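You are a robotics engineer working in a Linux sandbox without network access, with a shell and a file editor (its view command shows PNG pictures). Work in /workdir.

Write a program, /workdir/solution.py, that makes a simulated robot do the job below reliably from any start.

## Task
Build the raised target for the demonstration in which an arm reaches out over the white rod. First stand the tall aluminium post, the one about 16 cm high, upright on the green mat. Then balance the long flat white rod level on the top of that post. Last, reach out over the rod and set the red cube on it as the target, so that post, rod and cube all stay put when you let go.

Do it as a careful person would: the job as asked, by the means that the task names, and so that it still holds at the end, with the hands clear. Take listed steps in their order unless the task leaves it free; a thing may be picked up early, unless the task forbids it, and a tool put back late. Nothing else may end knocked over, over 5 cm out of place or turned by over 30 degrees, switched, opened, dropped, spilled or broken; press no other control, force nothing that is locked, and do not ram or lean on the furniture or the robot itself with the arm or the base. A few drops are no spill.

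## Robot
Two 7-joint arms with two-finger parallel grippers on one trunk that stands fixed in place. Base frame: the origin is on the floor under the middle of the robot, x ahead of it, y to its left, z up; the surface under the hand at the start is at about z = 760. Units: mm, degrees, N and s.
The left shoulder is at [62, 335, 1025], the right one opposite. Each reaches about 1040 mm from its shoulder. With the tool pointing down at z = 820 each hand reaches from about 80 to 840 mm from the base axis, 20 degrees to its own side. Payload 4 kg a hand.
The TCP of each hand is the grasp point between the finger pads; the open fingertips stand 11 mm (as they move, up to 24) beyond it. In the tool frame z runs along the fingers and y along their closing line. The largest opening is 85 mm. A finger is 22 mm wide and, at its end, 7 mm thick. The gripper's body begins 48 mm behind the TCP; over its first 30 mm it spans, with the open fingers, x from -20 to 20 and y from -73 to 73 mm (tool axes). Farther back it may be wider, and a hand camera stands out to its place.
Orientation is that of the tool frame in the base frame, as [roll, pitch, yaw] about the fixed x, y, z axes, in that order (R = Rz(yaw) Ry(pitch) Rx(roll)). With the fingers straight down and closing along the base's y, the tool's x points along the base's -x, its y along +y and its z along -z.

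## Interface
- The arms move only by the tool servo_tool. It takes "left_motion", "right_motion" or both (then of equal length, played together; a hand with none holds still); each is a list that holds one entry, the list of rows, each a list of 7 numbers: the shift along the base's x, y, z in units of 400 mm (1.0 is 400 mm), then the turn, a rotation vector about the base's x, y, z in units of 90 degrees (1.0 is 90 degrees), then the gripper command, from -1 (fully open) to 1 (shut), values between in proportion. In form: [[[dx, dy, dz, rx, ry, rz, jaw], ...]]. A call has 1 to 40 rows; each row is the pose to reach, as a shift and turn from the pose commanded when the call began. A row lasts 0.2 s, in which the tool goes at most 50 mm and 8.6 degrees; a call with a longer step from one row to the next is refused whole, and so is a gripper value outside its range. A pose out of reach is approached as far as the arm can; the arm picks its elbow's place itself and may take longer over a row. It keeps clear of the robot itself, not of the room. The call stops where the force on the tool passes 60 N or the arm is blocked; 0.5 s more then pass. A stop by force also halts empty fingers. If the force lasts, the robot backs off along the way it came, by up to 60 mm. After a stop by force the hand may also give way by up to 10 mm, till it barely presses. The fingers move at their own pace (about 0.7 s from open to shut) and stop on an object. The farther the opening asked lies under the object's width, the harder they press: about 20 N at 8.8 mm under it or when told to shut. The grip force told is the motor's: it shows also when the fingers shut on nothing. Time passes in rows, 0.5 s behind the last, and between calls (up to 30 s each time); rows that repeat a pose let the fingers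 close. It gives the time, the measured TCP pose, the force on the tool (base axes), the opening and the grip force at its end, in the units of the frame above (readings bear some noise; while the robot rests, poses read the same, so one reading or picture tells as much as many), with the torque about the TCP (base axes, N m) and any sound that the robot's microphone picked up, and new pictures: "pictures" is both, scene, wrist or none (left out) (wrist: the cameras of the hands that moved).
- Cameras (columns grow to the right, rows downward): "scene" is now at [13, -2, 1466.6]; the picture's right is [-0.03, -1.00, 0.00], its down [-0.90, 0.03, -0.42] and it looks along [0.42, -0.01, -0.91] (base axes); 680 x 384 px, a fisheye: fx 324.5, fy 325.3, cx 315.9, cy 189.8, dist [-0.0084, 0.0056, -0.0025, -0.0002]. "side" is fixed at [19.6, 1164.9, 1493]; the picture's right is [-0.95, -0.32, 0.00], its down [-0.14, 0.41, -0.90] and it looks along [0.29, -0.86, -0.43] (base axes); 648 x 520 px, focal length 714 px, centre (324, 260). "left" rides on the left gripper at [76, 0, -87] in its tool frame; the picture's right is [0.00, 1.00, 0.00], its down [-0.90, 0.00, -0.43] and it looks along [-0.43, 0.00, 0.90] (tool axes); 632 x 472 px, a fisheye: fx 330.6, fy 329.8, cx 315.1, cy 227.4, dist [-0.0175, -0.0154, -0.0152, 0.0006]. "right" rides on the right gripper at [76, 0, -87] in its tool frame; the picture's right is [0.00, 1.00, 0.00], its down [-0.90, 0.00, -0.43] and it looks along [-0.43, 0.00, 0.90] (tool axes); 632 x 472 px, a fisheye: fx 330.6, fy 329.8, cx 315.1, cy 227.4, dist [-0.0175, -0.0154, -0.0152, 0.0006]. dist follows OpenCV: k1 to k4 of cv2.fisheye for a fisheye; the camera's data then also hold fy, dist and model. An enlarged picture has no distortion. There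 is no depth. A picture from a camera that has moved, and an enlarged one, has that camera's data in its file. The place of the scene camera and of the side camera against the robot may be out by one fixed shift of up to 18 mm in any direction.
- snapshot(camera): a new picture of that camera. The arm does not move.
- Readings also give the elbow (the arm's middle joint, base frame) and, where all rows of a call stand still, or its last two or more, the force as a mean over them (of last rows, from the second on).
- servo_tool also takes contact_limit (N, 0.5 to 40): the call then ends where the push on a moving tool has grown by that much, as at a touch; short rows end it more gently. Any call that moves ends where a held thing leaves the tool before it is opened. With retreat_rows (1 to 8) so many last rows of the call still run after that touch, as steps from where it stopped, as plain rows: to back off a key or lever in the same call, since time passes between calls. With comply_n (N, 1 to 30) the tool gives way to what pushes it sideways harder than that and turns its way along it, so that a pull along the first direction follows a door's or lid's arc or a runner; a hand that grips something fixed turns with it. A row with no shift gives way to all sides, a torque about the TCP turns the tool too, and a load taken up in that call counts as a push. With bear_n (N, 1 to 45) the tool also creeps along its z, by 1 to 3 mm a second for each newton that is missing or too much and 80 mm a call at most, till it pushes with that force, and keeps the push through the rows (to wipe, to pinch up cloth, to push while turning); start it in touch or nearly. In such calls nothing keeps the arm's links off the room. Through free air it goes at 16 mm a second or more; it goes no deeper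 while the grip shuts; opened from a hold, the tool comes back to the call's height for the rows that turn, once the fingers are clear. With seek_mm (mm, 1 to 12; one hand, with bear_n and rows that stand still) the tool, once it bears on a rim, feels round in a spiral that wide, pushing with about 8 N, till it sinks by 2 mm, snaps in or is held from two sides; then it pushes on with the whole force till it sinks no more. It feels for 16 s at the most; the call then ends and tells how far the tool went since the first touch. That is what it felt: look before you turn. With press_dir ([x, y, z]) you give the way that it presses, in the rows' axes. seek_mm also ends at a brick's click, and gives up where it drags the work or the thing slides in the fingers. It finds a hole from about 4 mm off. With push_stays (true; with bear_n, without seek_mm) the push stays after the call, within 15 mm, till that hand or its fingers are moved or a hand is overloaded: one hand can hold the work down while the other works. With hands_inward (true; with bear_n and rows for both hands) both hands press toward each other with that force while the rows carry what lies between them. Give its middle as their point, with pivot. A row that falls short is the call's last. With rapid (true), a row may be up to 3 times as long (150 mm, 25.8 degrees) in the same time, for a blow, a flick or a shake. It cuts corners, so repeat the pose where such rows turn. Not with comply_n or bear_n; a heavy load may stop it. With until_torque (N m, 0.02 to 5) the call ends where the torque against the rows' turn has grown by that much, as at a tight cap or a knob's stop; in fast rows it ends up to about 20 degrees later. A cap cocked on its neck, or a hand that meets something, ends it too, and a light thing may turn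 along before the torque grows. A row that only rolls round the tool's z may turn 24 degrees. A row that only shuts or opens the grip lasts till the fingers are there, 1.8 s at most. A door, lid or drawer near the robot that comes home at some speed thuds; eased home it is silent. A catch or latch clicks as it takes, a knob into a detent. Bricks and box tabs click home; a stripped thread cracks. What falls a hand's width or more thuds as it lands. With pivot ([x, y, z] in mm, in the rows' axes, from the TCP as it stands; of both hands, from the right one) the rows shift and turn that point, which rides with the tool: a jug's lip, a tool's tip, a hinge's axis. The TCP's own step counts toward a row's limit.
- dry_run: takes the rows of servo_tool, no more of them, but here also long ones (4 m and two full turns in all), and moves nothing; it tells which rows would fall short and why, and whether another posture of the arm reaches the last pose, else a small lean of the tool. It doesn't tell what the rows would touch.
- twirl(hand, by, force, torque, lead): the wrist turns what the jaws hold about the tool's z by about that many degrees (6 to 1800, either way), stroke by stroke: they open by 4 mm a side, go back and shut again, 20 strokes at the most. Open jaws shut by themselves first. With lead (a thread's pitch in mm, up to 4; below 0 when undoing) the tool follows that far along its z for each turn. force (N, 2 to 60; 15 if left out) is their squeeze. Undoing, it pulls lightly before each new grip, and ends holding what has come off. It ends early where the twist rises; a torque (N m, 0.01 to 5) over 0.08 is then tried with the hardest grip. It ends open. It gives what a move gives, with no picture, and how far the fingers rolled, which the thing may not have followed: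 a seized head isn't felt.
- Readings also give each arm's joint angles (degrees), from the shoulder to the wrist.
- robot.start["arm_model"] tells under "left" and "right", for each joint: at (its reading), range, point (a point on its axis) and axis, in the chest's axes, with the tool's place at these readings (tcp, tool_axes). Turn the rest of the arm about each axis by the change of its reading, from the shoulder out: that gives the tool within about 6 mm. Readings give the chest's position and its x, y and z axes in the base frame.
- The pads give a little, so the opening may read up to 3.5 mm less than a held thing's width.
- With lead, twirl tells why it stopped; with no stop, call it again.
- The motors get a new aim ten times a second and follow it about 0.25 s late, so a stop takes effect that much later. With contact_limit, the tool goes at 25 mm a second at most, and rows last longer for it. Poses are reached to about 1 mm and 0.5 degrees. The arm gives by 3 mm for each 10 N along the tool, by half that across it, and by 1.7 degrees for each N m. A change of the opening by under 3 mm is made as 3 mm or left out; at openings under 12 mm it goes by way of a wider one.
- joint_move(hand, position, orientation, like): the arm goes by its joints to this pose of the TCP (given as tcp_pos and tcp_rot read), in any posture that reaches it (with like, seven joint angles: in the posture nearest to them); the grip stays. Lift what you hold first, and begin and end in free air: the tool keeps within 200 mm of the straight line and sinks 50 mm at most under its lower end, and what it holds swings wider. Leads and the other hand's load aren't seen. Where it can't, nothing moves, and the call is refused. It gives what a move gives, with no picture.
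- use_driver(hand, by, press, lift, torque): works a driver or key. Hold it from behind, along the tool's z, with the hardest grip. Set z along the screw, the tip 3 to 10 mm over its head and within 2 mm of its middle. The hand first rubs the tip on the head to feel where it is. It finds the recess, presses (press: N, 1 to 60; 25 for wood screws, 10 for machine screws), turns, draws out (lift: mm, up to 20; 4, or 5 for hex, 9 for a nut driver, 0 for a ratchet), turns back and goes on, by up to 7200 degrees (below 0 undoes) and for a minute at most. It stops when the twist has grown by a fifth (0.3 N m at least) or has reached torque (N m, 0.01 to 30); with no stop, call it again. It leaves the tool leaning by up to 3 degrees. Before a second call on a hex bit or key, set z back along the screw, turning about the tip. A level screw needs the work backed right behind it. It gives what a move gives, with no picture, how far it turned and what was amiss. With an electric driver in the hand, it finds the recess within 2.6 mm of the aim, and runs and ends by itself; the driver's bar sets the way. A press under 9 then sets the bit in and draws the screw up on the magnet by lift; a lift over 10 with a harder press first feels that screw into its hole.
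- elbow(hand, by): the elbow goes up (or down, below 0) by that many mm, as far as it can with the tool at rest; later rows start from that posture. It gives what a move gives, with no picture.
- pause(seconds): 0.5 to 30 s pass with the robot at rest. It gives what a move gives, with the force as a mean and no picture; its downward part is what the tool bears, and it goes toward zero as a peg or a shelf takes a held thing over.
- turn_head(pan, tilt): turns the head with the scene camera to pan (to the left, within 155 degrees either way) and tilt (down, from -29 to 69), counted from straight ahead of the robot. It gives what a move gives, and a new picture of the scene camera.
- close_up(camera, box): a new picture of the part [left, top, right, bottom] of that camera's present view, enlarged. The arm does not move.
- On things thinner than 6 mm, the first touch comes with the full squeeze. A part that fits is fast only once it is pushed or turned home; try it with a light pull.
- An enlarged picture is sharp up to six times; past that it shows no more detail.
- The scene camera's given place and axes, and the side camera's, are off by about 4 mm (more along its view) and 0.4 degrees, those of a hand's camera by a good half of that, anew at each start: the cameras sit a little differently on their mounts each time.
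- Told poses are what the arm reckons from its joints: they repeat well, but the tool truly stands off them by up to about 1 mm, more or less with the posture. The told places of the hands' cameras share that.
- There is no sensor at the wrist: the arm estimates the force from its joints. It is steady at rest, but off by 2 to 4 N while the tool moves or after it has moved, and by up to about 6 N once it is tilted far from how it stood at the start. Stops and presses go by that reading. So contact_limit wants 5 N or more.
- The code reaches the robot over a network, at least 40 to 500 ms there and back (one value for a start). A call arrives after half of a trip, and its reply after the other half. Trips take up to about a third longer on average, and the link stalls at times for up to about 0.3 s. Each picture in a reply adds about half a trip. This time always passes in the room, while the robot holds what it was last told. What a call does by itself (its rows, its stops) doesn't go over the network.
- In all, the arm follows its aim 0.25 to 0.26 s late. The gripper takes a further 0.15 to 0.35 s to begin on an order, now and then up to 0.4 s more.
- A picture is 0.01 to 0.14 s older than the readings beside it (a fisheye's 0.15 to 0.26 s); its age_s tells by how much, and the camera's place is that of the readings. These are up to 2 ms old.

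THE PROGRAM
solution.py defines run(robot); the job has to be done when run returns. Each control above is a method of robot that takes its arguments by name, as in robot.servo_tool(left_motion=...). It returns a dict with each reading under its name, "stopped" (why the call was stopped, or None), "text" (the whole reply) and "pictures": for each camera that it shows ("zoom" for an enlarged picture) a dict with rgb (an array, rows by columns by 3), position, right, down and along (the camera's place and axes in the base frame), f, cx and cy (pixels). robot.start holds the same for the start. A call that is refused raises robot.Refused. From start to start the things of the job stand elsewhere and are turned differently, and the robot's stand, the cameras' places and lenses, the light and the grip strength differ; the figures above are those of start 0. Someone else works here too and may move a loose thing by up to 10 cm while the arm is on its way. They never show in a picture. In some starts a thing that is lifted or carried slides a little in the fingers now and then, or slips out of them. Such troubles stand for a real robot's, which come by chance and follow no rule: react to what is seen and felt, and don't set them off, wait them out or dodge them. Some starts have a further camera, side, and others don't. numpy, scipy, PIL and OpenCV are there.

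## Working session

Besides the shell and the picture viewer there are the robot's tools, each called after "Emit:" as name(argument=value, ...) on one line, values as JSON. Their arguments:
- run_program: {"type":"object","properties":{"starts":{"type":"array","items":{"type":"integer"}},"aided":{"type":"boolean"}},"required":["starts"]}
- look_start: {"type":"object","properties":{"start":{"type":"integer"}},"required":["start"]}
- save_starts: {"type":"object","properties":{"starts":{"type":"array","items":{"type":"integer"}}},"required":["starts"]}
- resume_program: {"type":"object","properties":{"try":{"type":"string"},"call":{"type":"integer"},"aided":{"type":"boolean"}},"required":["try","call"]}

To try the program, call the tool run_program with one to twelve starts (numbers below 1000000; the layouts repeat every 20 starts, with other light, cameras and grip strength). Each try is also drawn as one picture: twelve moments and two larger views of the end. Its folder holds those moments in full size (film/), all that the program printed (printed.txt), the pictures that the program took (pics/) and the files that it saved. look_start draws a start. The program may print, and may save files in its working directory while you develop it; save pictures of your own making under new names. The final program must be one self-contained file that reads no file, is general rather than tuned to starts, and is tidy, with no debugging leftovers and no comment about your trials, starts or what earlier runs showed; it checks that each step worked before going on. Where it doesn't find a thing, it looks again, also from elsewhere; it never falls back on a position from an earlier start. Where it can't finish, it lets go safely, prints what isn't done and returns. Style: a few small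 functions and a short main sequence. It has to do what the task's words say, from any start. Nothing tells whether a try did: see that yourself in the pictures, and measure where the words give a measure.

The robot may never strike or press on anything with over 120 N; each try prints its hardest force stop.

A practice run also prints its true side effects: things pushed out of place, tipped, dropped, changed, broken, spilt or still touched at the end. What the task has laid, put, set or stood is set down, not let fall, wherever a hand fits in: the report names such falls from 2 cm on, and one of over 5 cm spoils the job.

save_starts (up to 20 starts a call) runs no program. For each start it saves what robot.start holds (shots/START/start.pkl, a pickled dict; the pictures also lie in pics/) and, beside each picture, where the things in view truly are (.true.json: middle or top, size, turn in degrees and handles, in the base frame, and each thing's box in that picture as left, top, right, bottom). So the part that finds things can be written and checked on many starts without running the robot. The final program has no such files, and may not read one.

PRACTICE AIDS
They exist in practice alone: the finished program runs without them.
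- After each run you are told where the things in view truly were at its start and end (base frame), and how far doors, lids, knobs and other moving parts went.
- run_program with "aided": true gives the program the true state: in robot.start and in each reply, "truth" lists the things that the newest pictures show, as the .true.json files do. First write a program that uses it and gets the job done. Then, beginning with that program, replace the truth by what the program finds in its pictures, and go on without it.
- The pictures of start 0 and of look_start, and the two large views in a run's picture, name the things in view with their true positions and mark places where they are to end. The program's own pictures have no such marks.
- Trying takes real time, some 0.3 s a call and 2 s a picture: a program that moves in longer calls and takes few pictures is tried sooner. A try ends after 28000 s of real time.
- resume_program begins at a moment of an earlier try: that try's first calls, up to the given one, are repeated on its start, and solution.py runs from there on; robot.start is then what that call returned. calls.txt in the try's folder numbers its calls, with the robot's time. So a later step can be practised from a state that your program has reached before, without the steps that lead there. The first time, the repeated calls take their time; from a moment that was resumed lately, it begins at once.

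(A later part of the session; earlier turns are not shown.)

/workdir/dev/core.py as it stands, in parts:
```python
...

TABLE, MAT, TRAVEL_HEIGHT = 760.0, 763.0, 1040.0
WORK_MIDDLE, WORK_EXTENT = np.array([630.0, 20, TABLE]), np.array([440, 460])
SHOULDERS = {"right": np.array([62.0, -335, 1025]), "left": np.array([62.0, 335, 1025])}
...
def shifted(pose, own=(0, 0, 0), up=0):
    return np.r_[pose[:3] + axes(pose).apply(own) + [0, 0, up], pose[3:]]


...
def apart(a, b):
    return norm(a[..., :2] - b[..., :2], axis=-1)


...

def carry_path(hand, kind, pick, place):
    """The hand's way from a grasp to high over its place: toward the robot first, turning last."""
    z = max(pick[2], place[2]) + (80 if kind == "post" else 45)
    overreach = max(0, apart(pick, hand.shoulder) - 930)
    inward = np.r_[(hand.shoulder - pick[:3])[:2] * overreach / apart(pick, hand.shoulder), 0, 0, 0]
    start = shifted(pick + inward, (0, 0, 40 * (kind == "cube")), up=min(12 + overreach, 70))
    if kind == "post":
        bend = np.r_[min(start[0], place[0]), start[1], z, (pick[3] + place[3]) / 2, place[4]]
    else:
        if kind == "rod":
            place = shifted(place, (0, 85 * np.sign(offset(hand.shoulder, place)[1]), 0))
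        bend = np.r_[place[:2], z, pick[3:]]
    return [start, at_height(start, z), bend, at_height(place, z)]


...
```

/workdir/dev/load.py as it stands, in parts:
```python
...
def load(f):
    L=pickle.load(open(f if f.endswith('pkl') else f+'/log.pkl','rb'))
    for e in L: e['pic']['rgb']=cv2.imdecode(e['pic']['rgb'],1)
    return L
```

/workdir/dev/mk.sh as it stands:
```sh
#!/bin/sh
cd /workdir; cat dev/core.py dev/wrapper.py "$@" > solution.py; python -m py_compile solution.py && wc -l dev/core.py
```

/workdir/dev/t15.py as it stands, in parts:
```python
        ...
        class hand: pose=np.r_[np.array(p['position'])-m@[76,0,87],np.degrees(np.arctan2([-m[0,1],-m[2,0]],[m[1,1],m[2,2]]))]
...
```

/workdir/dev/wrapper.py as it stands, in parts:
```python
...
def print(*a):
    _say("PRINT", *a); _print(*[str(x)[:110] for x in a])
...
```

Emit:
run_program(starts=[30,19,7,16], aided=true)

```text
start 30: the program ran to its end; ended at 307 s after 134 calls; force stops 0; side effects: none; picture: runs/019_start30/film.png
truly, at the start (base frame, mm): aluminium profile post middle [1008.0, -29.0, 840.0], turned -21.0 degrees; green grid mat middle [736.0, 160.0, 761.0], turned -90.0 degrees; white rod middle [369.0, 105.0, 764.0], turned 108.0 degrees; aluminium post top top [1008.0, -29.0, 920.0], turned -23.0 degrees; red cube middle [701.0, -201.0, 775.0], turned 129.0 degrees; esc key middle [507.0, -299.0, 793.0], slid to -0.0 (shut 0.0, open 3.0); grave key middle [487.0, -309.0, 791.0], slid to -0.0 (shut 0.0, open 3.0); media web key middle [535.0, -290.0, 793.0], slid to -0.0 (shut 0.0, open 1.0); tab key middle [472.0, -322.0, 790.0], slid to -0.0 (shut 0.0, open 3.0); one key middle [496.0, -326.0, 791.0], slid to -0.0 (shut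 0.0, open 3.0); caps key middle [456.0, -332.0, 788.0], slid to -0.0 (shut 0.0, open 3.0); media mail key middle [543.0, -307.0, 793.0], slid to -0.0 (shut 0.0, open 1.0); shift key middle [442.0, -345.0, 787.0], slid to -0.0 (shut 0.0, open 3.0); letter q key middle [483.0, -343.0, 790.0], slid to -0.0 (shut 0.0, open 3.0); function one key middle [524.0, -333.0, 793.0], slid to -0.0 (shut 0.0, open 3.0); ctrl key middle [421.0, -347.0, 785.0], slid to -0.0 (shut 0.0, open 3.0)
truly, at the end (base frame, mm): aluminium profile post middle [566.0, 247.0, 843.0], turned 29.0 degrees; green grid mat middle [719.0, 168.0, 761.0], turned -91.0 degrees; white rod middle [568.0, 247.0, 927.0], turned 91.0 degrees; aluminium post top top [566.0, 247.0, 923.0], turned 27.0 degrees; red cube middle [568.0, 246.0, 940.0], turned 90.0 degrees; right alt key middle [514.0, -532.0, 785.0], slid to -0.0 (shut 0.0, open 3.0); menu key middle [525.0, -553.0, 785.0], slid to -0.0 (shut 0.0, open 3.0); space key middle [479.0, -462.0, 785.0], slid to -0.0 (shut 0.0, open 3.0); right ctrl key middle [537.0, -577.0, 785.0], slid to -0.0 (shut 0.0, open 3.0); dot key middle [524.0, -509.0, 787.0], slid to -0.0 (shut 0.0, open 3.0); comma key middle [515.0, -492.0, 787.0], slid to -0.0 (shut 0.0, open 3.0); slash key middle [532.0, -526.0, 787.0], slid to -0.0 (shut 0.0, open 3.0); letter m key middle [507.0, -475.0, 787.0], slid to -0.0 (shut 0.0, open 3.0); right shift key middle [548.0, -557.0, 787.0], slid to -0.0 (shut 0.0, open 3.0); letter n key middle [498.0, -458.0, 787.0], slid to -0.0 (shut 0.0, open 3.0); left key middle [550.0, -603.0, 785.0], slid to -0.0 (shut 0.0, open 3.0)
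truly, parts that move: esc key slides from 0 (shut) to 3 (open) mm: -0 at the start, -0 to -0 on the way, -0 at the end; grave key slides from 0 (shut) to 3 (open) mm: -0 at the start, -0 to -0 on the way, -0 at the end; media web key slides from 0 (shut) to 1 (open) mm: -0 at the start, -0 to -0 on the way, -0 at the end; tab key slides from 0 (shut) to 3 (open) mm: -0 at the start, -0 to -0 on the way, -0 at the end; one key slides from 0 (shut) to 3 (open) mm: -0 at the start, -0 to -0 on the way, -0 at the end; caps key slides from 0 (shut) to 3 (open) mm: -0 at the start, -0 to -0 on the way, -0 at the end; media mail key slides from 0 (shut) to 1 (open) mm: -0 at the start, -0 to -0 on the way, -0 at the end; shift key slides from 0 (shut) to 3 (open) mm: -0 at the start, -0 to -0 on the way, -0 at the end
Setback: stopped in row 8 (left hand): the held thing left the tool; the commanded pose is now the measured one
Post, rod and cube are in place.

start 19: the program ran to its end; ended at 252 s after 117 calls; force stops 0; side effects: none; picture: runs/019_start19/film.png
truly, at the start (base frame, mm): aluminium profile post middle [927.0, -245.0, 840.0], turned 21.0 degrees; green grid mat middle [786.0, 110.0, 761.0], turned -90.0 degrees; white rod middle [466.0, 67.0, 764.0], turned -84.0 degrees; aluminium post top top [927.0, -245.0, 920.0], turned 19.0 degrees; red cube middle [713.0, -259.0, 775.0], turned 63.0 degrees; grave key middle [537.0, -359.0, 791.0], slid to -0.0 (shut 0.0, open 3.0); tab key middle [522.0, -372.0, 790.0], slid to -0.0 (shut 0.0, open 3.0); esc key middle [557.0, -349.0, 793.0], slid to -0.0 (shut 0.0, open 3.0); caps key middle [506.0, -382.0, 788.0], slid to -0.0 (shut 0.0, open 3.0); ctrl key middle [472.0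, -397.0, 785.0], slid to -0.0 (shut 0.0, open 3.0); shift key middle [492.0, -395.0, 787.0], slid to -0.0 (shut 0.0, open 3.0); one key middle [546.0, -376.0, 791.0], slid to -0.0 (shut 0.0, open 3.0); media web key middle [585.0, -340.0, 793.0], slid to -0.0 (shut 0.0, open 1.0); letter q key middle [533.0, -393.0, 790.0], slid to -0.0 (shut 0.0, open 3.0); letter a key middle [518.0, -406.0, 788.0], slid to -0.0 (shut 0.0, open 3.0); fn key middle [483.0, -421.0, 785.0], slid to -0.0 (shut 0.0, open 3.0)
truly, at the end (base frame, mm): aluminium profile post middle [617.0, 196.0, 843.0], turned 30.0 degrees; green grid mat middle [786.0, 110.0, 761.0], turned -90.0 degrees; white rod middle [617.0, 196.0, 927.0], turned -90.0 degrees; aluminium post top top [617.0, 196.0, 923.0], turned 28.0 degrees; red cube middle [617.0, 197.0, 940.0], turned 0.0 degrees; space key middle [529.0, -512.0, 785.0], slid to -0.0 (shut 0.0, open 3.0); alt key middle [494.0, -442.0, 785.0], slid to -0.0 (shut 0.0, open 3.0); letter b key middle [540.0, -491.0, 787.0], slid to -0.0 (shut 0.0, open 3.0); letter n key middle [548.0, -508.0, 787.0], slid to -0.0 (shut 0.0, open 3.0); letter v key middle [531.0, -474.0, 787.0], slid to -0.0 (shut 0.0, open 3.0); letter m key middle [557.0, -525.0, 787.0], slid to -0.0 (shut 0.0, open 3.0); right alt key middle [564.0, -582.0, 785.0], slid to -0.0 (shut 0.0, open 3.0); letter c key middle [523.0, -457.0, 787.0], slid to -0.0 (shut 0.0, open 3.0); comma key middle [565.0, -542.0, 787.0], slid to -0.0 (shut 0.0, open 3.0); fn key middle [483.0, -421.0, 785.0], slid to -0.0 (shut 0.0, open 3.0); letter x key middle [514.0, -440.0, 787.0], slid to -0.0 (shut 0.0, open 3.0)
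truly, parts that move: grave key slides from 0 (shut) to 3 (open) mm: -0 at the start, -0 to -0 on the way, -0 at the end; tab key slides from 0 (shut) to 3 (open) mm: -0 at the start, -0 to -0 on the way, -0 at the end; esc key slides from 0 (shut) to 3 (open) mm: -0 at the start, -0 to -0 on the way, -0 at the end; caps key slides from 0 (shut) to 3 (open) mm: -0 at the start, -0 to -0 on the way, -0 at the end; ctrl key slides from 0 (shut) to 3 (open) mm: -0 at the start, -0 to -0 on the way, -0 at the end; shift key slides from 0 (shut) to 3 (open) mm: -0 at the start, -0 to -0 on the way, -0 at the end; one key slides from 0 (shut) to 3 (open) mm: -0 at the start, -0 to -0 on the way, -0 at the end; media web key slides from 0 (shut) to 1 (open) mm: -0 at the start, -0 to -0 on the way, -0 at the end
Post, rod and cube are in place.

start 7: the program ran to its end; ended at 250 s after 115 calls; force stops 0; side effects: none; picture: runs/019_start7/film.png
truly, at the start (base frame, mm): aluminium profile post middle [815.0, -242.0, 840.0], turned 133.0 degrees; green grid mat middle [843.0, 66.0, 761.0], turned 95.0 degrees; white rod middle [430.0, 90.0, 764.0], turned -81.0 degrees; aluminium post top top [815.0, -242.0, 920.0], turned 131.0 degrees; red cube middle [491.0, -245.0, 775.0], turned -24.0 degrees; esc key middle [507.0, -349.0, 793.0], slid to -0.0 (shut 0.0, open 3.0); grave key middle [487.0, -359.0, 791.0], slid to -0.0 (shut 0.0, open 3.0); tab key middle [472.0, -372.0, 790.0], slid to -0.0 (shut 0.0, open 3.0); media web key middle [535.0, -340.0, 793.0], slid to -0.0 (shut 0.0, open 1.0); caps key middle [456.0, -382.0, 788.0], slid to -0.0 (shut 0.0, open 3.0); one key middle [496.0, -376.0, 791.0], slid to -0.0 (shut 0.0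, open 3.0); shift key middle [442.0, -395.0, 787.0], slid to -0.0 (shut 0.0, open 3.0); ctrl key middle [422.0, -397.0, 785.0], slid to -0.0 (shut 0.0, open 3.0); media mail key middle [544.0, -357.0, 793.0], slid to -0.0 (shut 0.0, open 1.0); letter q key middle [483.0, -393.0, 790.0], slid to -0.0 (shut 0.0, open 3.0); function one key middle [524.0, -383.0, 793.0], slid to -0.0 (shut 0.0, open 3.0)
truly, at the end (base frame, mm): aluminium profile post middle [685.0, 140.0, 843.0], turned 150.0 degrees; green grid mat middle [843.0, 66.0, 761.0], turned 95.0 degrees; white rod middle [685.0, 139.0, 927.0], turned -90.0 degrees; aluminium post top top [685.0, 140.0, 923.0], turned 148.0 degrees; red cube middle [688.0, 138.0, 940.0], turned 0.0 degrees; space key middle [479.0, -512.0, 785.0], slid to -0.0 (shut 0.0, open 3.0); right alt key middle [514.0, -582.0, 785.0], slid to -0.0 (shut 0.0, open 3.0); letter m key middle [507.0, -525.0, 787.0], slid to -0.0 (shut 0.0, open 3.0); letter n key middle [498.0, -508.0, 787.0], slid to -0.0 (shut 0.0, open 3.0); comma key middle [515.0, -542.0, 787.0], slid to -0.0 (shut 0.0, open 3.0); letter b key middle [490.0, -491.0, 787.0], slid to -0.0 (shut 0.0, open 3.0); dot key middle [524.0, -559.0, 787.0], slid to -0.0 (shut 0.0, open 3.0); letter v key middle [481.0, -474.0, 787.0], slid to -0.0 (shut 0.0, open 3.0); menu key middle [525.0, -603.0, 785.0], slid to -0.0 (shut 0.0, open 3.0); slash key middle [532.0, -575.0, 787.0], slid to -0.0 (shut 0.0, open 3.0); letter j key middle [519.0, -508.0, 788.0], slid to -0.0 (shut 0.0, open 3.0)
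truly, parts that move: esc key slides from 0 (shut) to 3 (open) mm: -0 at the start, -0 to -0 on the way, -0 at the end; grave key slides from 0 (shut) to 3 (open) mm: -0 at the start, -0 to -0 on the way, -0 at the end; tab key slides from 0 (shut) to 3 (open) mm: -0 at the start, -0 to -0 on the way, -0 at the end; media web key slides from 0 (shut) to 1 (open) mm: -0 at the start, -0 to -0 on the way, -0 at the end; caps key slides from 0 (shut) to 3 (open) mm: -0 at the start, -0 to -0 on the way, -0 at the end; one key slides from 0 (shut) to 3 (open) mm: -0 at the start, -0 to -0 on the way, -0 at the end; shift key slides from 0 (shut) to 3 (open) mm: -0 at the start, -0 to -0 on the way, -0 at the end; ctrl key slides from 0 (shut) to 3 (open) mm: -0 at the start, -0 to -0 on the way, -0 at the end
Post, rod and cube are in place.

start 16: the program ran to its end; ended at 497 s after 222 calls; force stops 0; side effects: none; picture: runs/019_start16/film.png
truly, at the start (base frame, mm): aluminium profile post middle [948.0, -195.0, 840.0], turned -28.0 degrees; green grid mat middle [786.0, 110.0, 761.0], turned -90.0 degrees; white rod middle [364.0, 186.0, 764.0], turned 102.0 degrees; aluminium post top top [948.0, -195.0, 920.0], turned -30.0 degrees; red cube middle [578.0, -86.0, 775.0], turned -114.0 degrees; esc key middle [557.0, -349.0, 793.0], slid to -0.0 (shut 0.0, open 3.0); grave key middle [537.0, -359.0, 791.0], slid to -0.0 (shut 0.0, open 3.0); tab key middle [522.0, -372.0, 790.0], slid to -0.0 (shut 0.0, open 3.0); media web key middle [585.0, -340.0, 793.0], slid to -0.0 (shut 0.0, open 1.0); caps key middle [506.0, -382.0, 788.0], slid to -0.0 (shut 0.0, open 3.0); one key middle [546.0, -376.0, 791.0], slid to -0.0 (shut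 0.0, open 3.0); ctrl key middle [472.0, -397.0, 785.0], slid to -0.0 (shut 0.0, open 3.0); shift key middle [492.0, -395.0, 787.0], slid to -0.0 (shut 0.0, open 3.0); media mail key middle [594.0, -357.0, 793.0], slid to -0.0 (shut 0.0, open 1.0); letter q key middle [533.0, -393.0, 790.0], slid to -0.0 (shut 0.0, open 3.0); function one key middle [574.0, -383.0, 793.0], slid to -0.0 (shut 0.0, open 3.0)
truly, at the end (base frame, mm): aluminium profile post middle [631.0, 189.0, 843.0], turned 78.0 degrees; green grid mat middle [786.0, 110.0, 761.0], turned -90.0 degrees; white rod middle [631.0, 186.0, 927.0], turned 120.0 degrees; aluminium post top top [631.0, 189.0, 923.0], turned 76.0 degrees; red cube middle [631.0, 186.0, 940.0], turned -60.0 degrees; space key middle [529.0, -512.0, 785.0], slid to -0.0 (shut 0.0, open 3.0); alt key middle [494.0, -442.0, 785.0], slid to -0.0 (shut 0.0, open 3.0); letter b key middle [540.0, -491.0, 787.0], slid to -0.0 (shut 0.0, open 3.0); letter n key middle [548.0, -508.0, 787.0], slid to -0.0 (shut 0.0, open 3.0); letter v key middle [531.0, -474.0, 787.0], slid to -0.0 (shut 0.0, open 3.0); letter m key middle [557.0, -525.0, 787.0], slid to -0.0 (shut 0.0, open 3.0); right alt key middle [564.0, -582.0, 785.0], slid to -0.0 (shut 0.0, open 3.0); letter c key middle [523.0, -457.0, 787.0], slid to -0.0 (shut 0.0, open 3.0); comma key middle [565.0, -542.0, 787.0], slid to -0.0 (shut 0.0, open 3.0); fn key middle [483.0, -421.0, 785.0], slid to -0.0 (shut 0.0, open 3.0); letter x key middle [514.0, -440.0, 787.0], slid to -0.0 (shut 0.0, open 3.0)
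truly, parts that move: esc key slides from 0 (shut) to 3 (open) mm: -0 at the start, -0 to -0 on the way, -0 at the end; grave key slides from 0 (shut) to 3 (open) mm: -0 at the start, -0 to -0 on the way, -0 at the end; tab key slides from 0 (shut) to 3 (open) mm: -0 at the start, -0 to -0 on the way, -0 at the end; media web key slides from 0 (shut) to 1 (open) mm: -0 at the start, -0 to -0 on the way, -0 at the end; caps key slides from 0 (shut) to 3 (open) mm: -0 at the start, -0 to -0 on the way, -0 at the end; one key slides from 0 (shut) to 3 (open) mm: -0 at the start, -0 to -0 on the way, -0 at the end; ctrl key slides from 0 (shut) to 3 (open) mm: -0 at the start, -0 to -0 on the way, -0 at the end; shift key slides from 0 (shut) to 3 (open) mm: -0 at the start, -0 to -0 on the way, -0 at the end
Setback: stopped in row 22 (right hand): the held thing left the tool; the commanded pose is now the measured one
Setback: stopped in row 17 (right hand): the held thing left the tool; the commanded pose is now the measured one
Setback: stopped in row 13 (left hand): the held thing left the tool; the commanded pose is now the measured one
Setback: stopped in row 9 (left hand): the held thing left the tool; the commanded pose is now the measured one
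Post, rod and cube are in place.
```

```bash
cd /workdir && python dev/summ.py runs/019_start30 runs/019_start16 runs/019_start19 runs/019_start7 | cut -c1-260; grep -E "^#|TRUTH" runs/019_start30/log.txt | sed -E 's/ +/ /g' | sed -n 11,30p | cut -c1-150
```

```text
== runs/019_start30
   PLAN post left 70 0 [1006 -27 840 -20 0 ] [574 246 843 30 0]
   ! stopped in row 8 (left hand): the held thing left the tool; the commanded p | #28 78.7 servo_tool left [933.1 0.5 955.9] [-179. -70. -21.] | post[972, -11, 840, -19, 0] rod[369, 105, 764, 108, 0] cube[701, -201, 775, 129, 0]
   PLAN post left 70 0 [972 -10 840 -19 0 ] [566 250 843 30 0]
   PLAN rod left 0 0 [363 104 764 -72 -0 ] [566 249 927 -90 0 ]
   PLAN cube left 30 6 [ 698 -201 775 -50 0 ] [567 246 940 -89 0 ]
   scores appr:post 79-81 take:post 80-80 take:post i 43-43 put:post i 43-43 surv:post's 76-76 appr:rod 78-82 appr:rod's  87-89 take:rod's  79-80 put:post 72-72 surv:rod 81-81 appr:cube 74-77 take:cube 83-84 surv:cube 74-74
   end: post z/tilt [844.   1.] rod-post [-1. -2.] [927.   0.] cube-rod [-1.  0.] [940.   0.]
   CENTRED before [-1.2 -2.9 0. ] after [-1.1 -2.9 0. ]
== runs/019_start16
   PLAN post right 70 0 [ 957 -204 840 -28 0 ] [626 190 843 15 0]
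   PLAN post right 70 0 [ 946 -191 840 -28 0 ] [626 190 843 15 0]
   ! stopped in row 22 (right hand): the held thing left the tool; the commanded | #31 84.8 servo_tool right [ 625.9 -191.8 974.7] [180. -70. - | post[627, -193, 840, -7, 0] rod[364, 186, 764, 102, 0] cube[578, -86, 775, -114, 0]
   PLAN post right 55 0 [ 630 -203 840 -7 0 ] [626 190 843 15 0]
   PLAN post right 55 0 [ 626 -190 840 -7 0 ] [626 190 843 15 0]
   ! stopped in row 17 (right hand): the held thing left the tool; the commanded | #60 158.5 servo_tool right [625.9 75.5 977.9] [180. -55. 12. | post[518, 18, 782, -180, 91] rod[364, 186, 764, 102, 0] cube[578, -86, 775, -114, 0]
   PLAN post left 70 0 [ 519 9 780 -172 90 ] [626 190 843 -90 0]
   ! stopped in row 13 (left hand): the held thing left the tool; the commanded  | #89 240.6 servo_tool left [600.6 168.8 974.5] [180. -70. -96 | post[577, 140, 843, 77, 1] rod[364, 186, 764, 102, 0] cube[578, -86, 775, -114, 0]
   PLAN post left 0 0 [580 132 840 -12 0 ] [630 190 843 -15 0]
   PLAN rod left 0 0 [361 177 764 -78 0 ] [630 189 927 -60 0 ]
   ! stopped in row 9 (left hand): the held thing left the tool; the commanded p | #149 365.0 servo_tool left [364. 184.9 915.5] [-180. 0. -78. | post[631, 189, 843, 78, 0] rod[367, 185, 764, 102, 0] cube[578, -86, 775, -114, 0]
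   PLAN rod left 0 0 [364 176 764 -77 -0 ] [630 189 927 -60 0 ]
   PLAN cube left 30 6 [ 579 -94 775 -113 0 ] [631 185 940 -60 0 ]
   scores appr:post 65-81 take:post 63-80 take:post i 42-77 put:post i 39-39 surv:post's 76-77 appr:rod 73-80 appr:rod's  83-90 take:rod's  63-81 put:post 72-72 surv:rod 78-78 appr:cube 74-76 take:cube 81-82 surv:cube 66-66
   end: post z/tilt [843.   0.] rod-post [-2.6  1.5] [927.   0.] cube-rod [0. 0.] [940.   0.]
   CENTRED before [-1.5 -1.6 0. ] after [-1.2 -1.6 0. ] CENTRED before [-1.4 -2.3 0. ] after [-1.3 -2.3 0. ]
== runs/019_start19
   PLAN post right 85 0 [ 921 -249 840 21 0 ] [618 194 843 30 0]
   PLAN rod left 0 0 [456 63 764 96 0 ] [618 194 927 90 0 ]
   PLAN rod left 0 0 [468 67 764 95 0 ] [618 194 927 90 0 ]
   PLAN cube left 45 8 [ 705 -263 775 -26 0 ] [617 197 940 -89 0 ]
   scores appr:post 76-77 take:post 69-69 take:post i 41-41 put:post i 40-40 surv:post's 76-76 appr:rod 78-85 appr:rod's  87-90 take:rod's  81-82 put:post 68-68 surv:rod 78-78 appr:cube 76-80 take:cube 72-82 surv:cube 66-66
   end: post z/tilt [843.   1.] rod-post [ 1. -1.] [927.   0.] cube-rod [-1.  0.] [940.   0.]
   CENTRED before [-0.4 3.2 0. ] after [-0.2 3.2 0. ]
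== runs/019_start7
   PLAN post left 70 0 [ 828 -249 840 -46 0 ] [686 138 843 -30 0]
   PLAN post left 70 0 [ 814 -242 840 -47 0 ] [686 138 843 -30 0]
   PLAN rod left 0 0 [435 85 764 -80 0 ] [686 138 927 -89 0 ]
   PLAN cube left 30 6 [ 499 -253 775 -113 0 ] [685 138 940 -89 0 ]
   PLAN cube left 30 6 [ 489 -244 775 -113 0 ] [685 138 940 -89 0 ]
   scores appr:post 78-80 take:post 79-79 take:post i 45-45 put:post i 42-42 surv:post's 74-74 appr:rod 76-85 appr:rod's  86-90 take:rod's  79-82 put:post 67-67 surv:rod 77-77 appr:cube 74-78 take:cube 84-84 surv:cube 81-81
   end: post z/tilt [844.   1.] rod-post [-1. -1.] [927.   0.] cube-rod [2. 3.] [940.   0.]
   CENTRED before [0.7 2.3 0. ] after [0.5 2.3 0. ]
#20 59.6 approach servo_tool left [913.9 6.7 992.1] [179. -70. -19.] w 85.2 F [ 1. 3. -1.] e 1257 q [ 22 56 2 64 3 -11 -6] 
#23 69.3 take servo_tool left [961.5 -10.6 910.1] [-180. -70. -21.] w 85.2 F [2. 1. 0.] e 1166 q [21 70 1 48 4 -8 -5] 
#25 73.2 take servo_tool left [1009.5 -29. 890.6] [180. -70. -20.] w 85.2 F [1. 2. 1.] e 1069 q [20 84 -2 20 6 6 -5] lim 
#27 76.4 take servo_tool left [1009.2 -28.7 890.7] [180. -70. -20.] w 40.0 F [1. 2. 1.] e 1071 q [20 84 -2 20 6 6 -5] 
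 TRUTH post [972. -11. 840. -19. 0.]
#28 78.7 servo_tool left [933.1 0.5 955.9] [-179. -70. -21.] w 0.0 F [ 3. 3. -1.] e 1222 q [ 22 62 3 59 4 -11 -6] stopped in row 8 (left hand): the he
#29 80.2 survey>park servo_tool left [933.4 0.6 956.2] [-179. -70. -21.] w 0.0 F [ 1. 2. -1.] e 1222 q [ 22 62 3 59 4 -11 -6] 
#30 81.8 survey>park servo_tool left [ 878. 20.8 1080.3] [179. -70. -20.] w 0.0 F [ 1. 2. -1.] e 1320 q [21 45 1 70 5 -6 -6] 
#31 87.6 survey>park servo_tool left [ 380.1 579.9 1079.4] [180. 0. -0.] w 0.0 F [2. 1. 0.] e 1435 q [-38 13 0 85 0 82 38] 
#32 88.5 survey>park joint_move left [ 380.4 579.6 1079.3] [180. 0. -0.] w 0.0 F [2. 1. 0.] e 1435 q [-38 13 0 85 0 82 38] 
#43 117.7 approach servo_tool left [ 865.7 27.6 1040.3] [179. -70. -19.] w 85.2 F [ 1. 1. -1.] e 1315 q [ 22 46 3 76 1 -12 -3] 
#44 118.9 approach servo_tool left [879.6 23.8 992.1] [180. -70. -19.] w 85.2 F [2. 0. 0.] e 1285 q [ 22 52 3 75 0 -16 -3] 
#47 127.9 take servo_tool left [923.7 4.9 909.2] [-180. -70. -19.] w 85.2 F [ 2. 2. -1.] e 1203 q [ 24 65 5 62 -3 -17 -3] 
#49 131.8 take servo_tool left [972.7 -9.4 890.8] [180. -70. -19.] w 85.2 F [2. 3. 1.] e 1142 q [22 74 4 44 -1 -8 -3] lim 
#51 135.2 take servo_tool left [973.4 -10.1 891.2] [-180. -70. -19.] w 40.0 F [ 1. 0. -1.] e 1141 q [22 74 4 44 -1 -8 -3] 
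 TRUTH post [931. 5. 898. -19. 1.]
#52 137.0 servo_tool left [931.9 5.8 948.4] [180. -70. -19.] w 40.0 F [ 2. 1. -3.] e 1220 q [ 22 62 4 60 -1 -12 -3] 
 TRUTH post [931. 5. 922. -19. 1.]
#53 138.1 servo_tool left [931.7 5.8 973.1] [180. -70. -19.] w 40.0 F [ 2. 1. -4.] e 1234 q [ 22 60 4 59 -1 -10 -2] 
 TRUTH post [565. 5. 924. 5. 1.]
```

```bash
cd /workdir && sed -n 24,30p runs/019_start30/calls.txt | cut -c1-200; cat > solution.py <<'E'
import numpy as np
def run(robot):
    for k in range(8):
        r=robot.servo_tool(left_motion=[[[-3.0/400,1.1/400,3.0/400,0,0,0,1]]],pictures="wrist")
        t=[(x["centre"],x["tilt"]) for x in r["truth"] if x["name"]=="aluminium profile post"]
        print(r["left_tcp_pos"],r["left_tcp_rot"],r["left_contact_force"],r["left_gripper_width"],r["left_grip_force"],t,r["stopped"])
E
```

```text
24 69.5 s snapshot
25 73.2 s servo_tool
26 73.5 s snapshot
27 76.4 s servo_tool
28 78.7 s servo_tool
29 80.2 s servo_tool
30 81.8 s servo_tool
```

Emit:
resume_program(try="019_start30", call=27, aided=true)

```text
start 30: the program ran to its end; ended at 85 s after 8 calls; force stops 0; side effects: post is still touched; picture: runs/020_start30/film.png
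truly, at the start (base frame, mm): aluminium profile post middle [1008.0, -29.0, 840.0], turned -21.0 degrees; green grid mat middle [736.0, 160.0, 761.0], turned -90.0 degrees; white rod middle [369.0, 105.0, 764.0], turned 108.0 degrees; aluminium post top top [1008.0, -29.0, 920.0], turned -23.0 degrees; red cube middle [701.0, -201.0, 775.0], turned 129.0 degrees; esc key middle [507.0, -299.0, 793.0], slid to -0.0 (shut 0.0, open 3.0); grave key middle [487.0, -309.0, 791.0], slid to -0.0 (shut 0.0, open 3.0); media web key middle [535.0, -290.0, 793.0], slid to -0.0 (shut 0.0, open 1.0); tab key middle [472.0, -322.0, 790.0], slid to -0.0 (shut 0.0, open 3.0); one key middle [496.0, -326.0, 791.0], slid to -0.0 (shut 0.0, open 3.0); caps key middle [456.0, -332.0, 788.0], slid to -0.0 (shut 0.0, open 3.0); media mail key middle [543.0, -307.0, 793.0], slid to -0.0 (shut 0.0, open 1.0); shift key middle [442.0, -345.0, 787.0], slid to -0.0 (shut 0.0, open 3.0); letter q key middle [483.0, -343.0, 790.0], slid to -0.0 (shut 0.0, open 3.0); function one key middle [524.0, -333.0, 793.0], slid to -0.0 (shut 0.0, open 3.0); ctrl key middle [421.0, -347.0, 785.0], slid to -0.0 (shut 0.0, open 3.0)
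truly, at the end (base frame, mm): aluminium profile post middle [981.0, -18.0, 841.0], turned -20.0 degrees; green grid mat middle [736.0, 160.0, 761.0], turned -90.0 degrees; white rod middle [369.0, 105.0, 764.0], turned 108.0 degrees; aluminium post top top [982.0, -19.0, 922.0], turned -22.0 degrees; red cube middle [701.0, -201.0, 775.0], turned 129.0 degrees; paper letter y middle [1132.0, -4.0, 849.0], turned -90.0 degrees; short paper arrow middle [1130.0, 125.0, 818.0], turned -90.0 degrees; black notched shim middle [855.0, 199.0, 764.0], turned -90.0 degrees; right alt key middle [514.0, -532.0, 785.0], slid to -0.0 (shut 0.0, open 3.0); black notched shim middle [772.0, 199.0, 764.0], turned -90.0 degrees; menu key middle [525.0, -553.0, 785.0], slid to -0.0 (shut 0.0, open 3.0); space key middle [479.0, -462.0, 785.0], slid to -0.0 (shut 0.0, open 3.0); right ctrl key middle [537.0, -577.0, 785.0], slid to -0.0 (shut 0.0, open 3.0); dot key middle [524.0, -509.0, 787.0], slid to -0.0 (shut 0.0, open 3.0); comma key middle [515.0, -492.0, 787.0], slid to -0.0 (shut 0.0, open 3.0); slash key middle [532.0, -526.0, 787.0], slid to -0.0 (shut 0.0, open 3.0)
truly, parts that move: esc key slides from 0 (shut) to 3 (open) mm: -0 at the start, -0 to -0 on the way, -0 at the end; grave key slides from 0 (shut) to 3 (open) mm: -0 at the start, -0 to -0 on the way, -0 at the end; media web key slides from 0 (shut) to 1 (open) mm: -0 at the start, -0 to -0 on the way, -0 at the end; tab key slides from 0 (shut) to 3 (open) mm: -0 at the start, -0 to -0 on the way, -0 at the end; one key slides from 0 (shut) to 3 (open) mm: -0 at the start, -0 to -0 on the way, -0 at the end; caps key slides from 0 (shut) to 3 (open) mm: -0 at the start, -0 to -0 on the way, -0 at the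 end; media mail key slides from 0 (shut) to 1 (open) mm: -0 at the start, -0 to -0 on the way, -0 at the end; shift key slides from 0 (shut) to 3 (open) mm: -0 at the start, -0 to -0 on the way, -0 at the end
[1006.2, -26.0, 890.7] [-180.0, -70.2, -20.4] [2.6, 2.2, -1.8] 40.0 40.0 [([1005.0, -26.0, 840.0], 0)] None
[1002.5, -25.8, 890.8] [179.9, -70.0, -20.4] [1.4, 1.8, -2.9] 40.0 39.9 [([1002.0, -26.0, 840.0], 0)] None
[999.6, -24.4, 890.8] [179.8, -69.6, -20.3] [2.1, 1.0, -4.1] 40.0 39.5 [([998.0, -24.0, 840.0], 1)] None
[996.2, -23.5, 891.4] [179.8, -69.6, -20.3] [1.6, 2.4, -2.6] 40.0 39.9 [([995.0, -23.0, 841.0], 1)] None
[992.9, -22.3, 891.0] [179.8, -69.3, -20.3] [1.1, 1.8, -4.7] 40.0 39.9 [([991.0, -22.0, 841.0], 1)] None
[989.1, -21.2, 891.3] [179.8, -69.2, -20.3] [3.0, 1.0, -1.9] 40.0 40.0 [([987.0, -21.0, 841.0], 1)] None
[985.8, -19.7, 891.2] [179.8, -69.0, -20.3] [3.3, 0.7, -2.6] 40.0 40.0 [([984.0, -19.0, 841.0], 1)] None
[982.5, -18.6, 891.8] [179.9, -68.9, -20.4] [1.7, 1.5, -3.2] 40.0 39.6 [([981.0, -18.0, 841.0], 1)] None
```

```bash
cd /workdir && cat > solution.py <<'E'
import numpy as np
def run(robot):
    def go(d,j,text=False):
        r=robot.servo_tool(left_motion=[[[*(np.array(d)/400*s),0,0,0,j] for s in (.25,.5,.75,1,1,1)]])
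        print(d,j,r["left_tcp_pos"],r["left_tcp_rot"][1],r["left_contact_force"],r["left_joint angles"],r["stopped"])
        if text: print(r["text"][:300])
    go([0,0,20],1,True)
    go([0,0,0],-1)
    go([0,0,-20],-1)
    go([0,0,20],-1)
    go([-12,4,-20],-1)
    go([0,0,0],1)
    go([0,0,20],1)
E
```

```text
(no output)
```

Emit:
resume_program(try="019_start30", call=27, aided=true)

```text
start 30: the program ran to its end; ended at 91 s after 7 calls; force stops 0; side effects: post is still touched; picture: runs/021_start30/film.png
truly, at the start (base frame, mm): aluminium profile post middle [1008.0, -29.0, 840.0], turned -21.0 degrees; green grid mat middle [736.0, 160.0, 761.0], turned -90.0 degrees; white rod middle [369.0, 105.0, 764.0], turned 108.0 degrees; aluminium post top top [1008.0, -29.0, 920.0], turned -23.0 degrees; red cube middle [701.0, -201.0, 775.0], turned 129.0 degrees; esc key middle [507.0, -299.0, 793.0], slid to -0.0 (shut 0.0, open 3.0); grave key middle [487.0, -309.0, 791.0], slid to -0.0 (shut 0.0, open 3.0); media web key middle [535.0, -290.0, 793.0], slid to -0.0 (shut 0.0, open 1.0); tab key middle [472.0, -322.0, 790.0], slid to -0.0 (shut 0.0, open 3.0); one key middle [496.0, -326.0, 791.0], slid to -0.0 (shut 0.0, open 3.0); caps key middle [456.0, -332.0, 788.0], slid to -0.0 (shut 0.0, open 3.0); media mail key middle [543.0, -307.0, 793.0], slid to -0.0 (shut 0.0, open 1.0); shift key middle [442.0, -345.0, 787.0], slid to -0.0 (shut 0.0, open 3.0); letter q key middle [483.0, -343.0, 790.0], slid to -0.0 (shut 0.0, open 3.0); function one key middle [524.0, -333.0, 793.0], slid to -0.0 (shut 0.0, open 3.0); ctrl key middle [421.0, -347.0, 785.0], slid to -0.0 (shut 0.0, open 3.0)
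truly, at the end (base frame, mm): aluminium profile post middle [1002.0, -26.0, 841.0], turned -21.0 degrees; green grid mat middle [736.0, 160.0, 761.0], turned -90.0 degrees; white rod middle [369.0, 105.0, 764.0], turned 108.0 degrees; aluminium post top top [1003.0, -27.0, 921.0], turned -23.0 degrees; red cube middle [701.0, -201.0, 775.0], turned 129.0 degrees; paper letter y middle [1132.0, -4.0, 849.0], turned -90.0 degrees; short paper arrow middle [1130.0, 125.0, 818.0], turned -90.0 degrees; black notched shim middle [855.0, 199.0, 764.0], turned -90.0 degrees; right alt key middle [514.0, -532.0, 785.0], slid to -0.0 (shut 0.0, open 3.0); menu key middle [525.0, -553.0, 785.0], slid to -0.0 (shut 0.0, open 3.0); space key middle [479.0, -462.0, 785.0], slid to -0.0 (shut 0.0, open 3.0); right ctrl key middle [537.0, -577.0, 785.0], slid to -0.0 (shut 0.0, open 3.0); dot key middle [524.0, -509.0, 787.0], slid to -0.0 (shut 0.0, open 3.0); comma key middle [515.0, -492.0, 787.0], slid to -0.0 (shut 0.0, open 3.0); slash key middle [532.0, -526.0, 787.0], slid to -0.0 (shut 0.0, open 3.0); letter m key middle [507.0, -475.0, 787.0], slid to -0.0 (shut 0.0, open 3.0)
truly, parts that move: esc key slides from 0 (shut) to 3 (open) mm: -0 at the start, -0 to -0 on the way, -0 at the end; grave key slides from 0 (shut) to 3 (open) mm: -0 at the start, -0 to -0 on the way, -0 at the end; media web key slides from 0 (shut) to 1 (open) mm: -0 at the start, -0 to -0 on the way, -0 at the end; tab key slides from 0 (shut) to 3 (open) mm: -0 at the start, -0 to -0 on the way, -0 at the end; one key slides from 0 (shut) to 3 (open) mm: -0 at the start, -0 to -0 on the way, -0 at the end; caps key slides from 0 (shut) to 3 (open) mm: -0 at the start, -0 to -0 on the way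, -0 at the end; media mail key slides from 0 (shut) to 1 (open) mm: -0 at the start, -0 to -0 on the way, -0 at the end; shift key slides from 0 (shut) to 3 (open) mm: -0 at the start, -0 to -0 on the way, -0 at the end
[0, 0, 20] 1 [1007.6, -27.6, 891.0] -69.1 [0.2, 1.5, -1.9] [20.4, 83.3, -2.0, 20.1, 6.1, 7.6, -4.3] None
clock: 78.3
left_tcp_pos: [1007.6, -27.6, 891.0]
left_tcp_rot: [179.9, -69.1, -20.4]
left_contact_force: [0.2, 1.5, -1.9]
left_mean force: [0.61, 1.66, -1.82]
left_torque: [-0.07, -0.18, -0.3]
left_gripper_width: 40.0
left_grip_force: 40.0
left_joint angles: [20.4, 83.3, -2.0, 20.1, 6.1, 7.6, -4.3]

[0, 0, 0] -1 [1009.1, -27.6, 910.0] -70.1 [0.7, 1.4, -1.2] [20.4, 82.0, -1.8, 20.7, 6.2, 7.2, -4.4] None
[0, 0, -20] -1 [1009.3, -28.3, 889.0] -70.1 [2.3, 1.3, 1.5] [20.5, 83.9, -1.3, 20.0, 6.0, 6.0, -4.7] None
[0, 0, 20] -1 [1009.3, -28.4, 910.1] -70.2 [0.9, 2.2, -2.1] [20.4, 82.1, -1.7, 20.4, 6.1, 7.4, -4.4] None
[-12, 4, -20] -1 [997.0, -24.3, 890.0] -70.1 [1.6, 1.4, 0.8] [20.9, 79.8, 0.7, 29.6, 5.5, 0.5, -6.1] None
[0, 0, 0] 1 [997.1, -24.1, 890.0] -70.1 [1.9, 1.8, 0.4] [20.8, 79.8, 0.5, 29.6, 5.5, 0.5, -6.0] None
[0, 0, 20] 1 [995.4, -23.5, 890.6] -69.0 [2.4, 1.0, -2.3] [20.7, 79.3, 0.0, 29.6, 5.7, 2.1, -5.7] None
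```

```bash
cd /workdir && python - <<'E'
s=open('dev/core.py').read()
a=s.index('def carry_path('); b=s.index('    if kind == "post":\n        bend')
s=s[:a]+'''def drawn_in(hand, pick, place):
    """A stretched arm cannot lift, so a far thing first slides toward the shoulder, veering off the mat."""
    inward = (hand.shoulder - pick[:3]) * [1, 1, 0] * max(0, 1 - LIFTING_REACH / apart(pick, hand.shoulder))
    aside = np.cross([0, 0, 0.6], inward)
    return pick + np.r_[inward - aside * np.sign(aside @ (place - pick)[:3]), 0, 0]


def carry_path(hand, kind, pick, place):
    """The hand's way from a grasp to high over its place: toward the robot first, turning last."""
    z = max(pick[2], place[2]) + (80 if kind == "post" else 45)
    start = shifted(drawn_in(hand, pick, place), (0, 0, 40 * (kind == "cube")), up=12)
'''+s[b:]
s=s.replace("TABLE, MAT, TRAVEL_HEIGHT = 760.0, 763.0, 1040.0\n","TABLE, MAT, TRAVEL_HEIGHT, LIFTING_REACH = 760.0, 763.0, 1040.0, 930.0\n")
open('dev/core.py','w').write(s)
E
dev/mk.sh; python - <<'E'
import json,glob,numpy as np
for k in range(20):
    f=sorted(glob.glob(f'/workdir/shots/{k}/**/*scene*.true.json',recursive=True))
    if not f: continue
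    T=json.load(open(f[0])); T=T if isinstance(T,list) else T.get('things',T)
    d={t['name']:t for t in T}
    o=[]
    for n in ('aluminium profile post','white rod','red cube','green grid mat'):
        if n in d:
            c=np.array(d[n]['centre'][:2]); o.append('%s %s %d'%(n.split()[-1],c.astype(int),d[n]['yaw']))
    print(k,*o)
E
```

```text
731 dev/core.py
0 post [ 959 -274] -131 rod [269 105] -100 cube [ 643 -204] 111 mat [736  60] -90
1 post [ 800 -184] 87 rod [259  -6] -79 cube [671 -74] 65 mat [736 110] -90
2 post [ 607 -179] 157 rod [361 151] 59 cube [666 -19] -1 mat [736 160] -90
3 post [1000  -65] -87 rod [311 196] -81 cube [ 691 -180] 126 mat [736 160] -90
4 post [ 666 -275] -62 rod [ 439 -152] -3 cube [ 579 -240] -87 mat [736  60] -90
5 post [ 823 -190] 75 rod [297 193] -98 cube [ 597 -173] 114 mat [736 110] -90
6 post [ 947 -118] 83 rod [ 473 -104] -178 cube [ 489 -201] 44 mat [736 110] -90
7 post [ 815 -242] 133 rod [430  90] -81 cube [ 491 -245] -24 mat [843  66] 95
8 post [962 -81] -48 rod [426  86] -86 cube [678 -90] -25 mat [736 110] -90
9 post [711 -72] 23 rod [406 142] 81 cube [ 588 -137] 23 mat [736 160] -90
10 post [1008  -29] -21 rod [369 105] 108 cube [ 701 -201] 129 mat [736 160] -90
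11 post [ 607 -228] 105 rod [ 420 -149] 3 cube [ 690 -290] 101 mat [736  60] -90
12 post [733 -80] -58 rod [502  57] -92 cube [ 716 -226] -56 mat [786 110] -90
13 post [ 902 -140] -126 rod [ 432 -159] -180 cube [ 725 -182] 16 mat [736 160] -90
14 post [ 633 -143] 66 rod [410 -60] 89 cube [ 743 -137] 19 mat [786  60] -90
15 post [832 -75] 40 rod [388 213] 81 cube [ 547 -194] 169 mat [747 139] 84
16 post [ 948 -195] -28 rod [364 186] 102 cube [578 -86] -114 mat [786 110] -90
17 post [ 917 -246] -163 rod [329  38] 88 cube [540 -77] -94 mat [786 110] -90
18 post [ 669 -188] -29 rod [301 194] -91 cube [ 497 -192] -153 mat [736 160] -90
19 post [ 927 -245] 21 rod [466  67] -84 cube [ 713 -259] 63 mat [786 110] -90
```

Emit:
run_program(starts=[30], aided=true)

```text
start 30: the program ran to its end; ended at 330 s after 150 calls; force stops 0; side effects: none; picture: runs/022_start30/film.png
truly, at the start (base frame, mm): aluminium profile post middle [1008.0, -29.0, 840.0], turned -21.0 degrees; green grid mat middle [736.0, 160.0, 761.0], turned -90.0 degrees; white rod middle [369.0, 105.0, 764.0], turned 108.0 degrees; aluminium post top top [1008.0, -29.0, 920.0], turned -23.0 degrees; red cube middle [701.0, -201.0, 775.0], turned 129.0 degrees; esc key middle [507.0, -299.0, 793.0], slid to -0.0 (shut 0.0, open 3.0); grave key middle [487.0, -309.0, 791.0], slid to -0.0 (shut 0.0, open 3.0); media web key middle [535.0, -290.0, 793.0], slid to -0.0 (shut 0.0, open 1.0); tab key middle [472.0, -322.0, 790.0], slid to -0.0 (shut 0.0, open 3.0); one key middle [496.0, -326.0, 791.0], slid to -0.0 (shut 0.0, open 3.0); caps key middle [456.0, -332.0, 788.0], slid to -0.0 (shut 0.0, open 3.0); media mail key middle [543.0, -307.0, 793.0], slid to -0.0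 (shut 0.0, open 1.0); shift key middle [442.0, -345.0, 787.0], slid to -0.0 (shut 0.0, open 3.0); letter q key middle [483.0, -343.0, 790.0], slid to -0.0 (shut 0.0, open 3.0); function one key middle [524.0, -333.0, 793.0], slid to -0.0 (shut 0.0, open 3.0); ctrl key middle [421.0, -347.0, 785.0], slid to -0.0 (shut 0.0, open 3.0)
truly, at the end (base frame, mm): aluminium profile post middle [575.0, 248.0, 843.0], turned -15.0 degrees; green grid mat middle [736.0, 160.0, 761.0], turned -90.0 degrees; white rod middle [576.0, 248.0, 927.0], turned 90.0 degrees; aluminium post top top [575.0, 248.0, 923.0], turned -17.0 degrees; red cube middle [577.0, 245.0, 940.0], turned 89.0 degrees; right alt key middle [514.0, -532.0, 785.0], slid to -0.0 (shut 0.0, open 3.0); menu key middle [525.0, -553.0, 785.0], slid to -0.0 (shut 0.0, open 3.0); space key middle [479.0, -462.0, 785.0], slid to -0.0 (shut 0.0, open 3.0); right ctrl key middle [537.0, -577.0, 785.0], slid to -0.0 (shut 0.0, open 3.0); dot key middle [524.0, -509.0, 787.0], slid to -0.0 (shut 0.0, open 3.0); comma key middle [515.0, -492.0, 787.0], slid to -0.0 (shut 0.0, open 3.0); slash key middle [532.0, -526.0, 787.0], slid to -0.0 (shut 0.0, open 3.0); letter m key middle [507.0, -475.0, 787.0], slid to -0.0 (shut 0.0, open 3.0); right shift key middle [548.0, -557.0, 787.0], slid to -0.0 (shut 0.0, open 3.0); letter n key middle [498.0, -458.0, 787.0], slid to -0.0 (shut 0.0, open 3.0); left key middle [550.0, -603.0, 785.0], slid to -0.0 (shut 0.0, open 3.0)
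truly, parts that move: esc key slides from 0 (shut) to 3 (open) mm: -0 at the start, -0 to -0 on the way, -0 at the end; grave key slides from 0 (shut) to 3 (open) mm: -0 at the start, -0 to -0 on the way, -0 at the end; media web key slides from 0 (shut) to 1 (open) mm: -0 at the start, -0 to -0 on the way, -0 at the end; tab key slides from 0 (shut) to 3 (open) mm: -0 at the start, -0 to -0 on the way, -0 at the end; one key slides from 0 (shut) to 3 (open) mm: -0 at the start, -0 to -0 on the way, -0 at the end; caps key slides from 0 (shut) to 3 (open) mm: -0 at the start, -0 to -0 on the way, -0 at the end; media mail key slides from 0 (shut) to 1 (open) mm: -0 at the start, -0 to -0 on the way, -0 at the end; shift key slides from 0 (shut) to 3 (open) mm: -0 at the start, -0 to -0 on the way, -0 at the end
Setback: stopped in row 12 (left hand): the held thing left the tool; the commanded pose is now the measured one
Post, rod and cube are in place.
```

```bash
cd /workdir && python dev/summ.py runs/022_start30 | cut -c1-260; grep -E "^#|TRUTH" runs/022_start30/log.txt | sed -E 's/ +/ /g' | sed -n 13,22p | cut -c1-150
```

```text
== runs/022_start30
   PLAN post left 70 0 [1006 -28 840 -20 0 ] [574 250 843 30 0]
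   ! stopped in row 12 (left hand): the held thing left the tool; the commanded  | #31 83.0 servo_tool left [747.2 -44.7 974.6] [-180. -70. -9. | post[789, -47, 840, -11, 0] rod[369, 105, 764, 108, 0] cube[701, -201, 775, 129, 0]
   PLAN post left 40 0 [786 -46 840 -10 0 ] [574 250 843 -15 0]
   PLAN rod left 0 0 [361 109 764 -72 0 ] [574 250 927 -90 0 ]
   PLAN cube left 30 6 [ 698 -201 775 -49 0 ] [577 247 940 -90 0 ]
   scores appr:post 68-81 take:post 74-80 take:post i 46-86 put:post i 86-86 surv:post's 77-77 appr:rod 79-79 appr:rod's  87-88 take:rod's  79-81 put:post 73-73 surv:rod 82-82 appr:cube 74-77 take:cube 82-84 surv:cube 81-81
   end: post z/tilt [843.   0.] rod-post [-1. -3.] [927.   0.] cube-rod [-3. -0.] [940.   0.]
   CENTRED before [-1.4 -3.3 0. ] after [-1. -3.3 0. ]
#26 72.5 take servo_tool left [1008.7 -28.6 890.6] [180. -70. -20.] w 85.2 F [ 0. 1. -1.] e 1071 q [20 84 -1 20 3 6 -2] lim 
#28 75.1 take servo_tool left [1008.6 -28.9 890.8] [180. -70. -20.] w 40.0 F [ 1. 2. -0.] e 1072 q [20 84 -1 20 3 6 -2] 
 TRUTH post [912. -45. 851. -21. 0.]
#29 77.4 servo_tool left [912.3 -45.3 902. ] [180. -70. -20.] w 40.0 F [ 3. 1. -4.] e 1191 q [ 29 67 10 60 -4 -15 -7] 
 TRUTH post [912. -46. 924. -21. 0.]
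#30 79.1 servo_tool left [911.9 -46.1 974.9] [180. -70. -20.] w 40.0 F [ 3. 2. -3.] e 1232 q [29 60 10 59 -3 -9 -6] 
 TRUTH post [789. -47. 840. -11. 0.]
#31 83.0 servo_tool left [747.2 -44.7 974.6] [-180. -70. -9.] w 0.0 F [1. 3. 2.] e 1291 q [ 59 50 33 92 -45 -22 9] stopped in row 12 (left hand): the 
#32 84.6 survey>park servo_tool left [747.2 -44.7 974.7] [-179. -70. -9.] w 0.0 F [2. 2. 1.] e 1292 q [ 59 50 33 92 -45 -22 9] 
#33 86.1 survey>park servo_tool left [ 697.7 -37.1 1080.3] [179. -70. -8.] w 0.0 F [ 2. 2. -0.] e 1346 q [ 73 40 49 96 -56 -10 20] 
```

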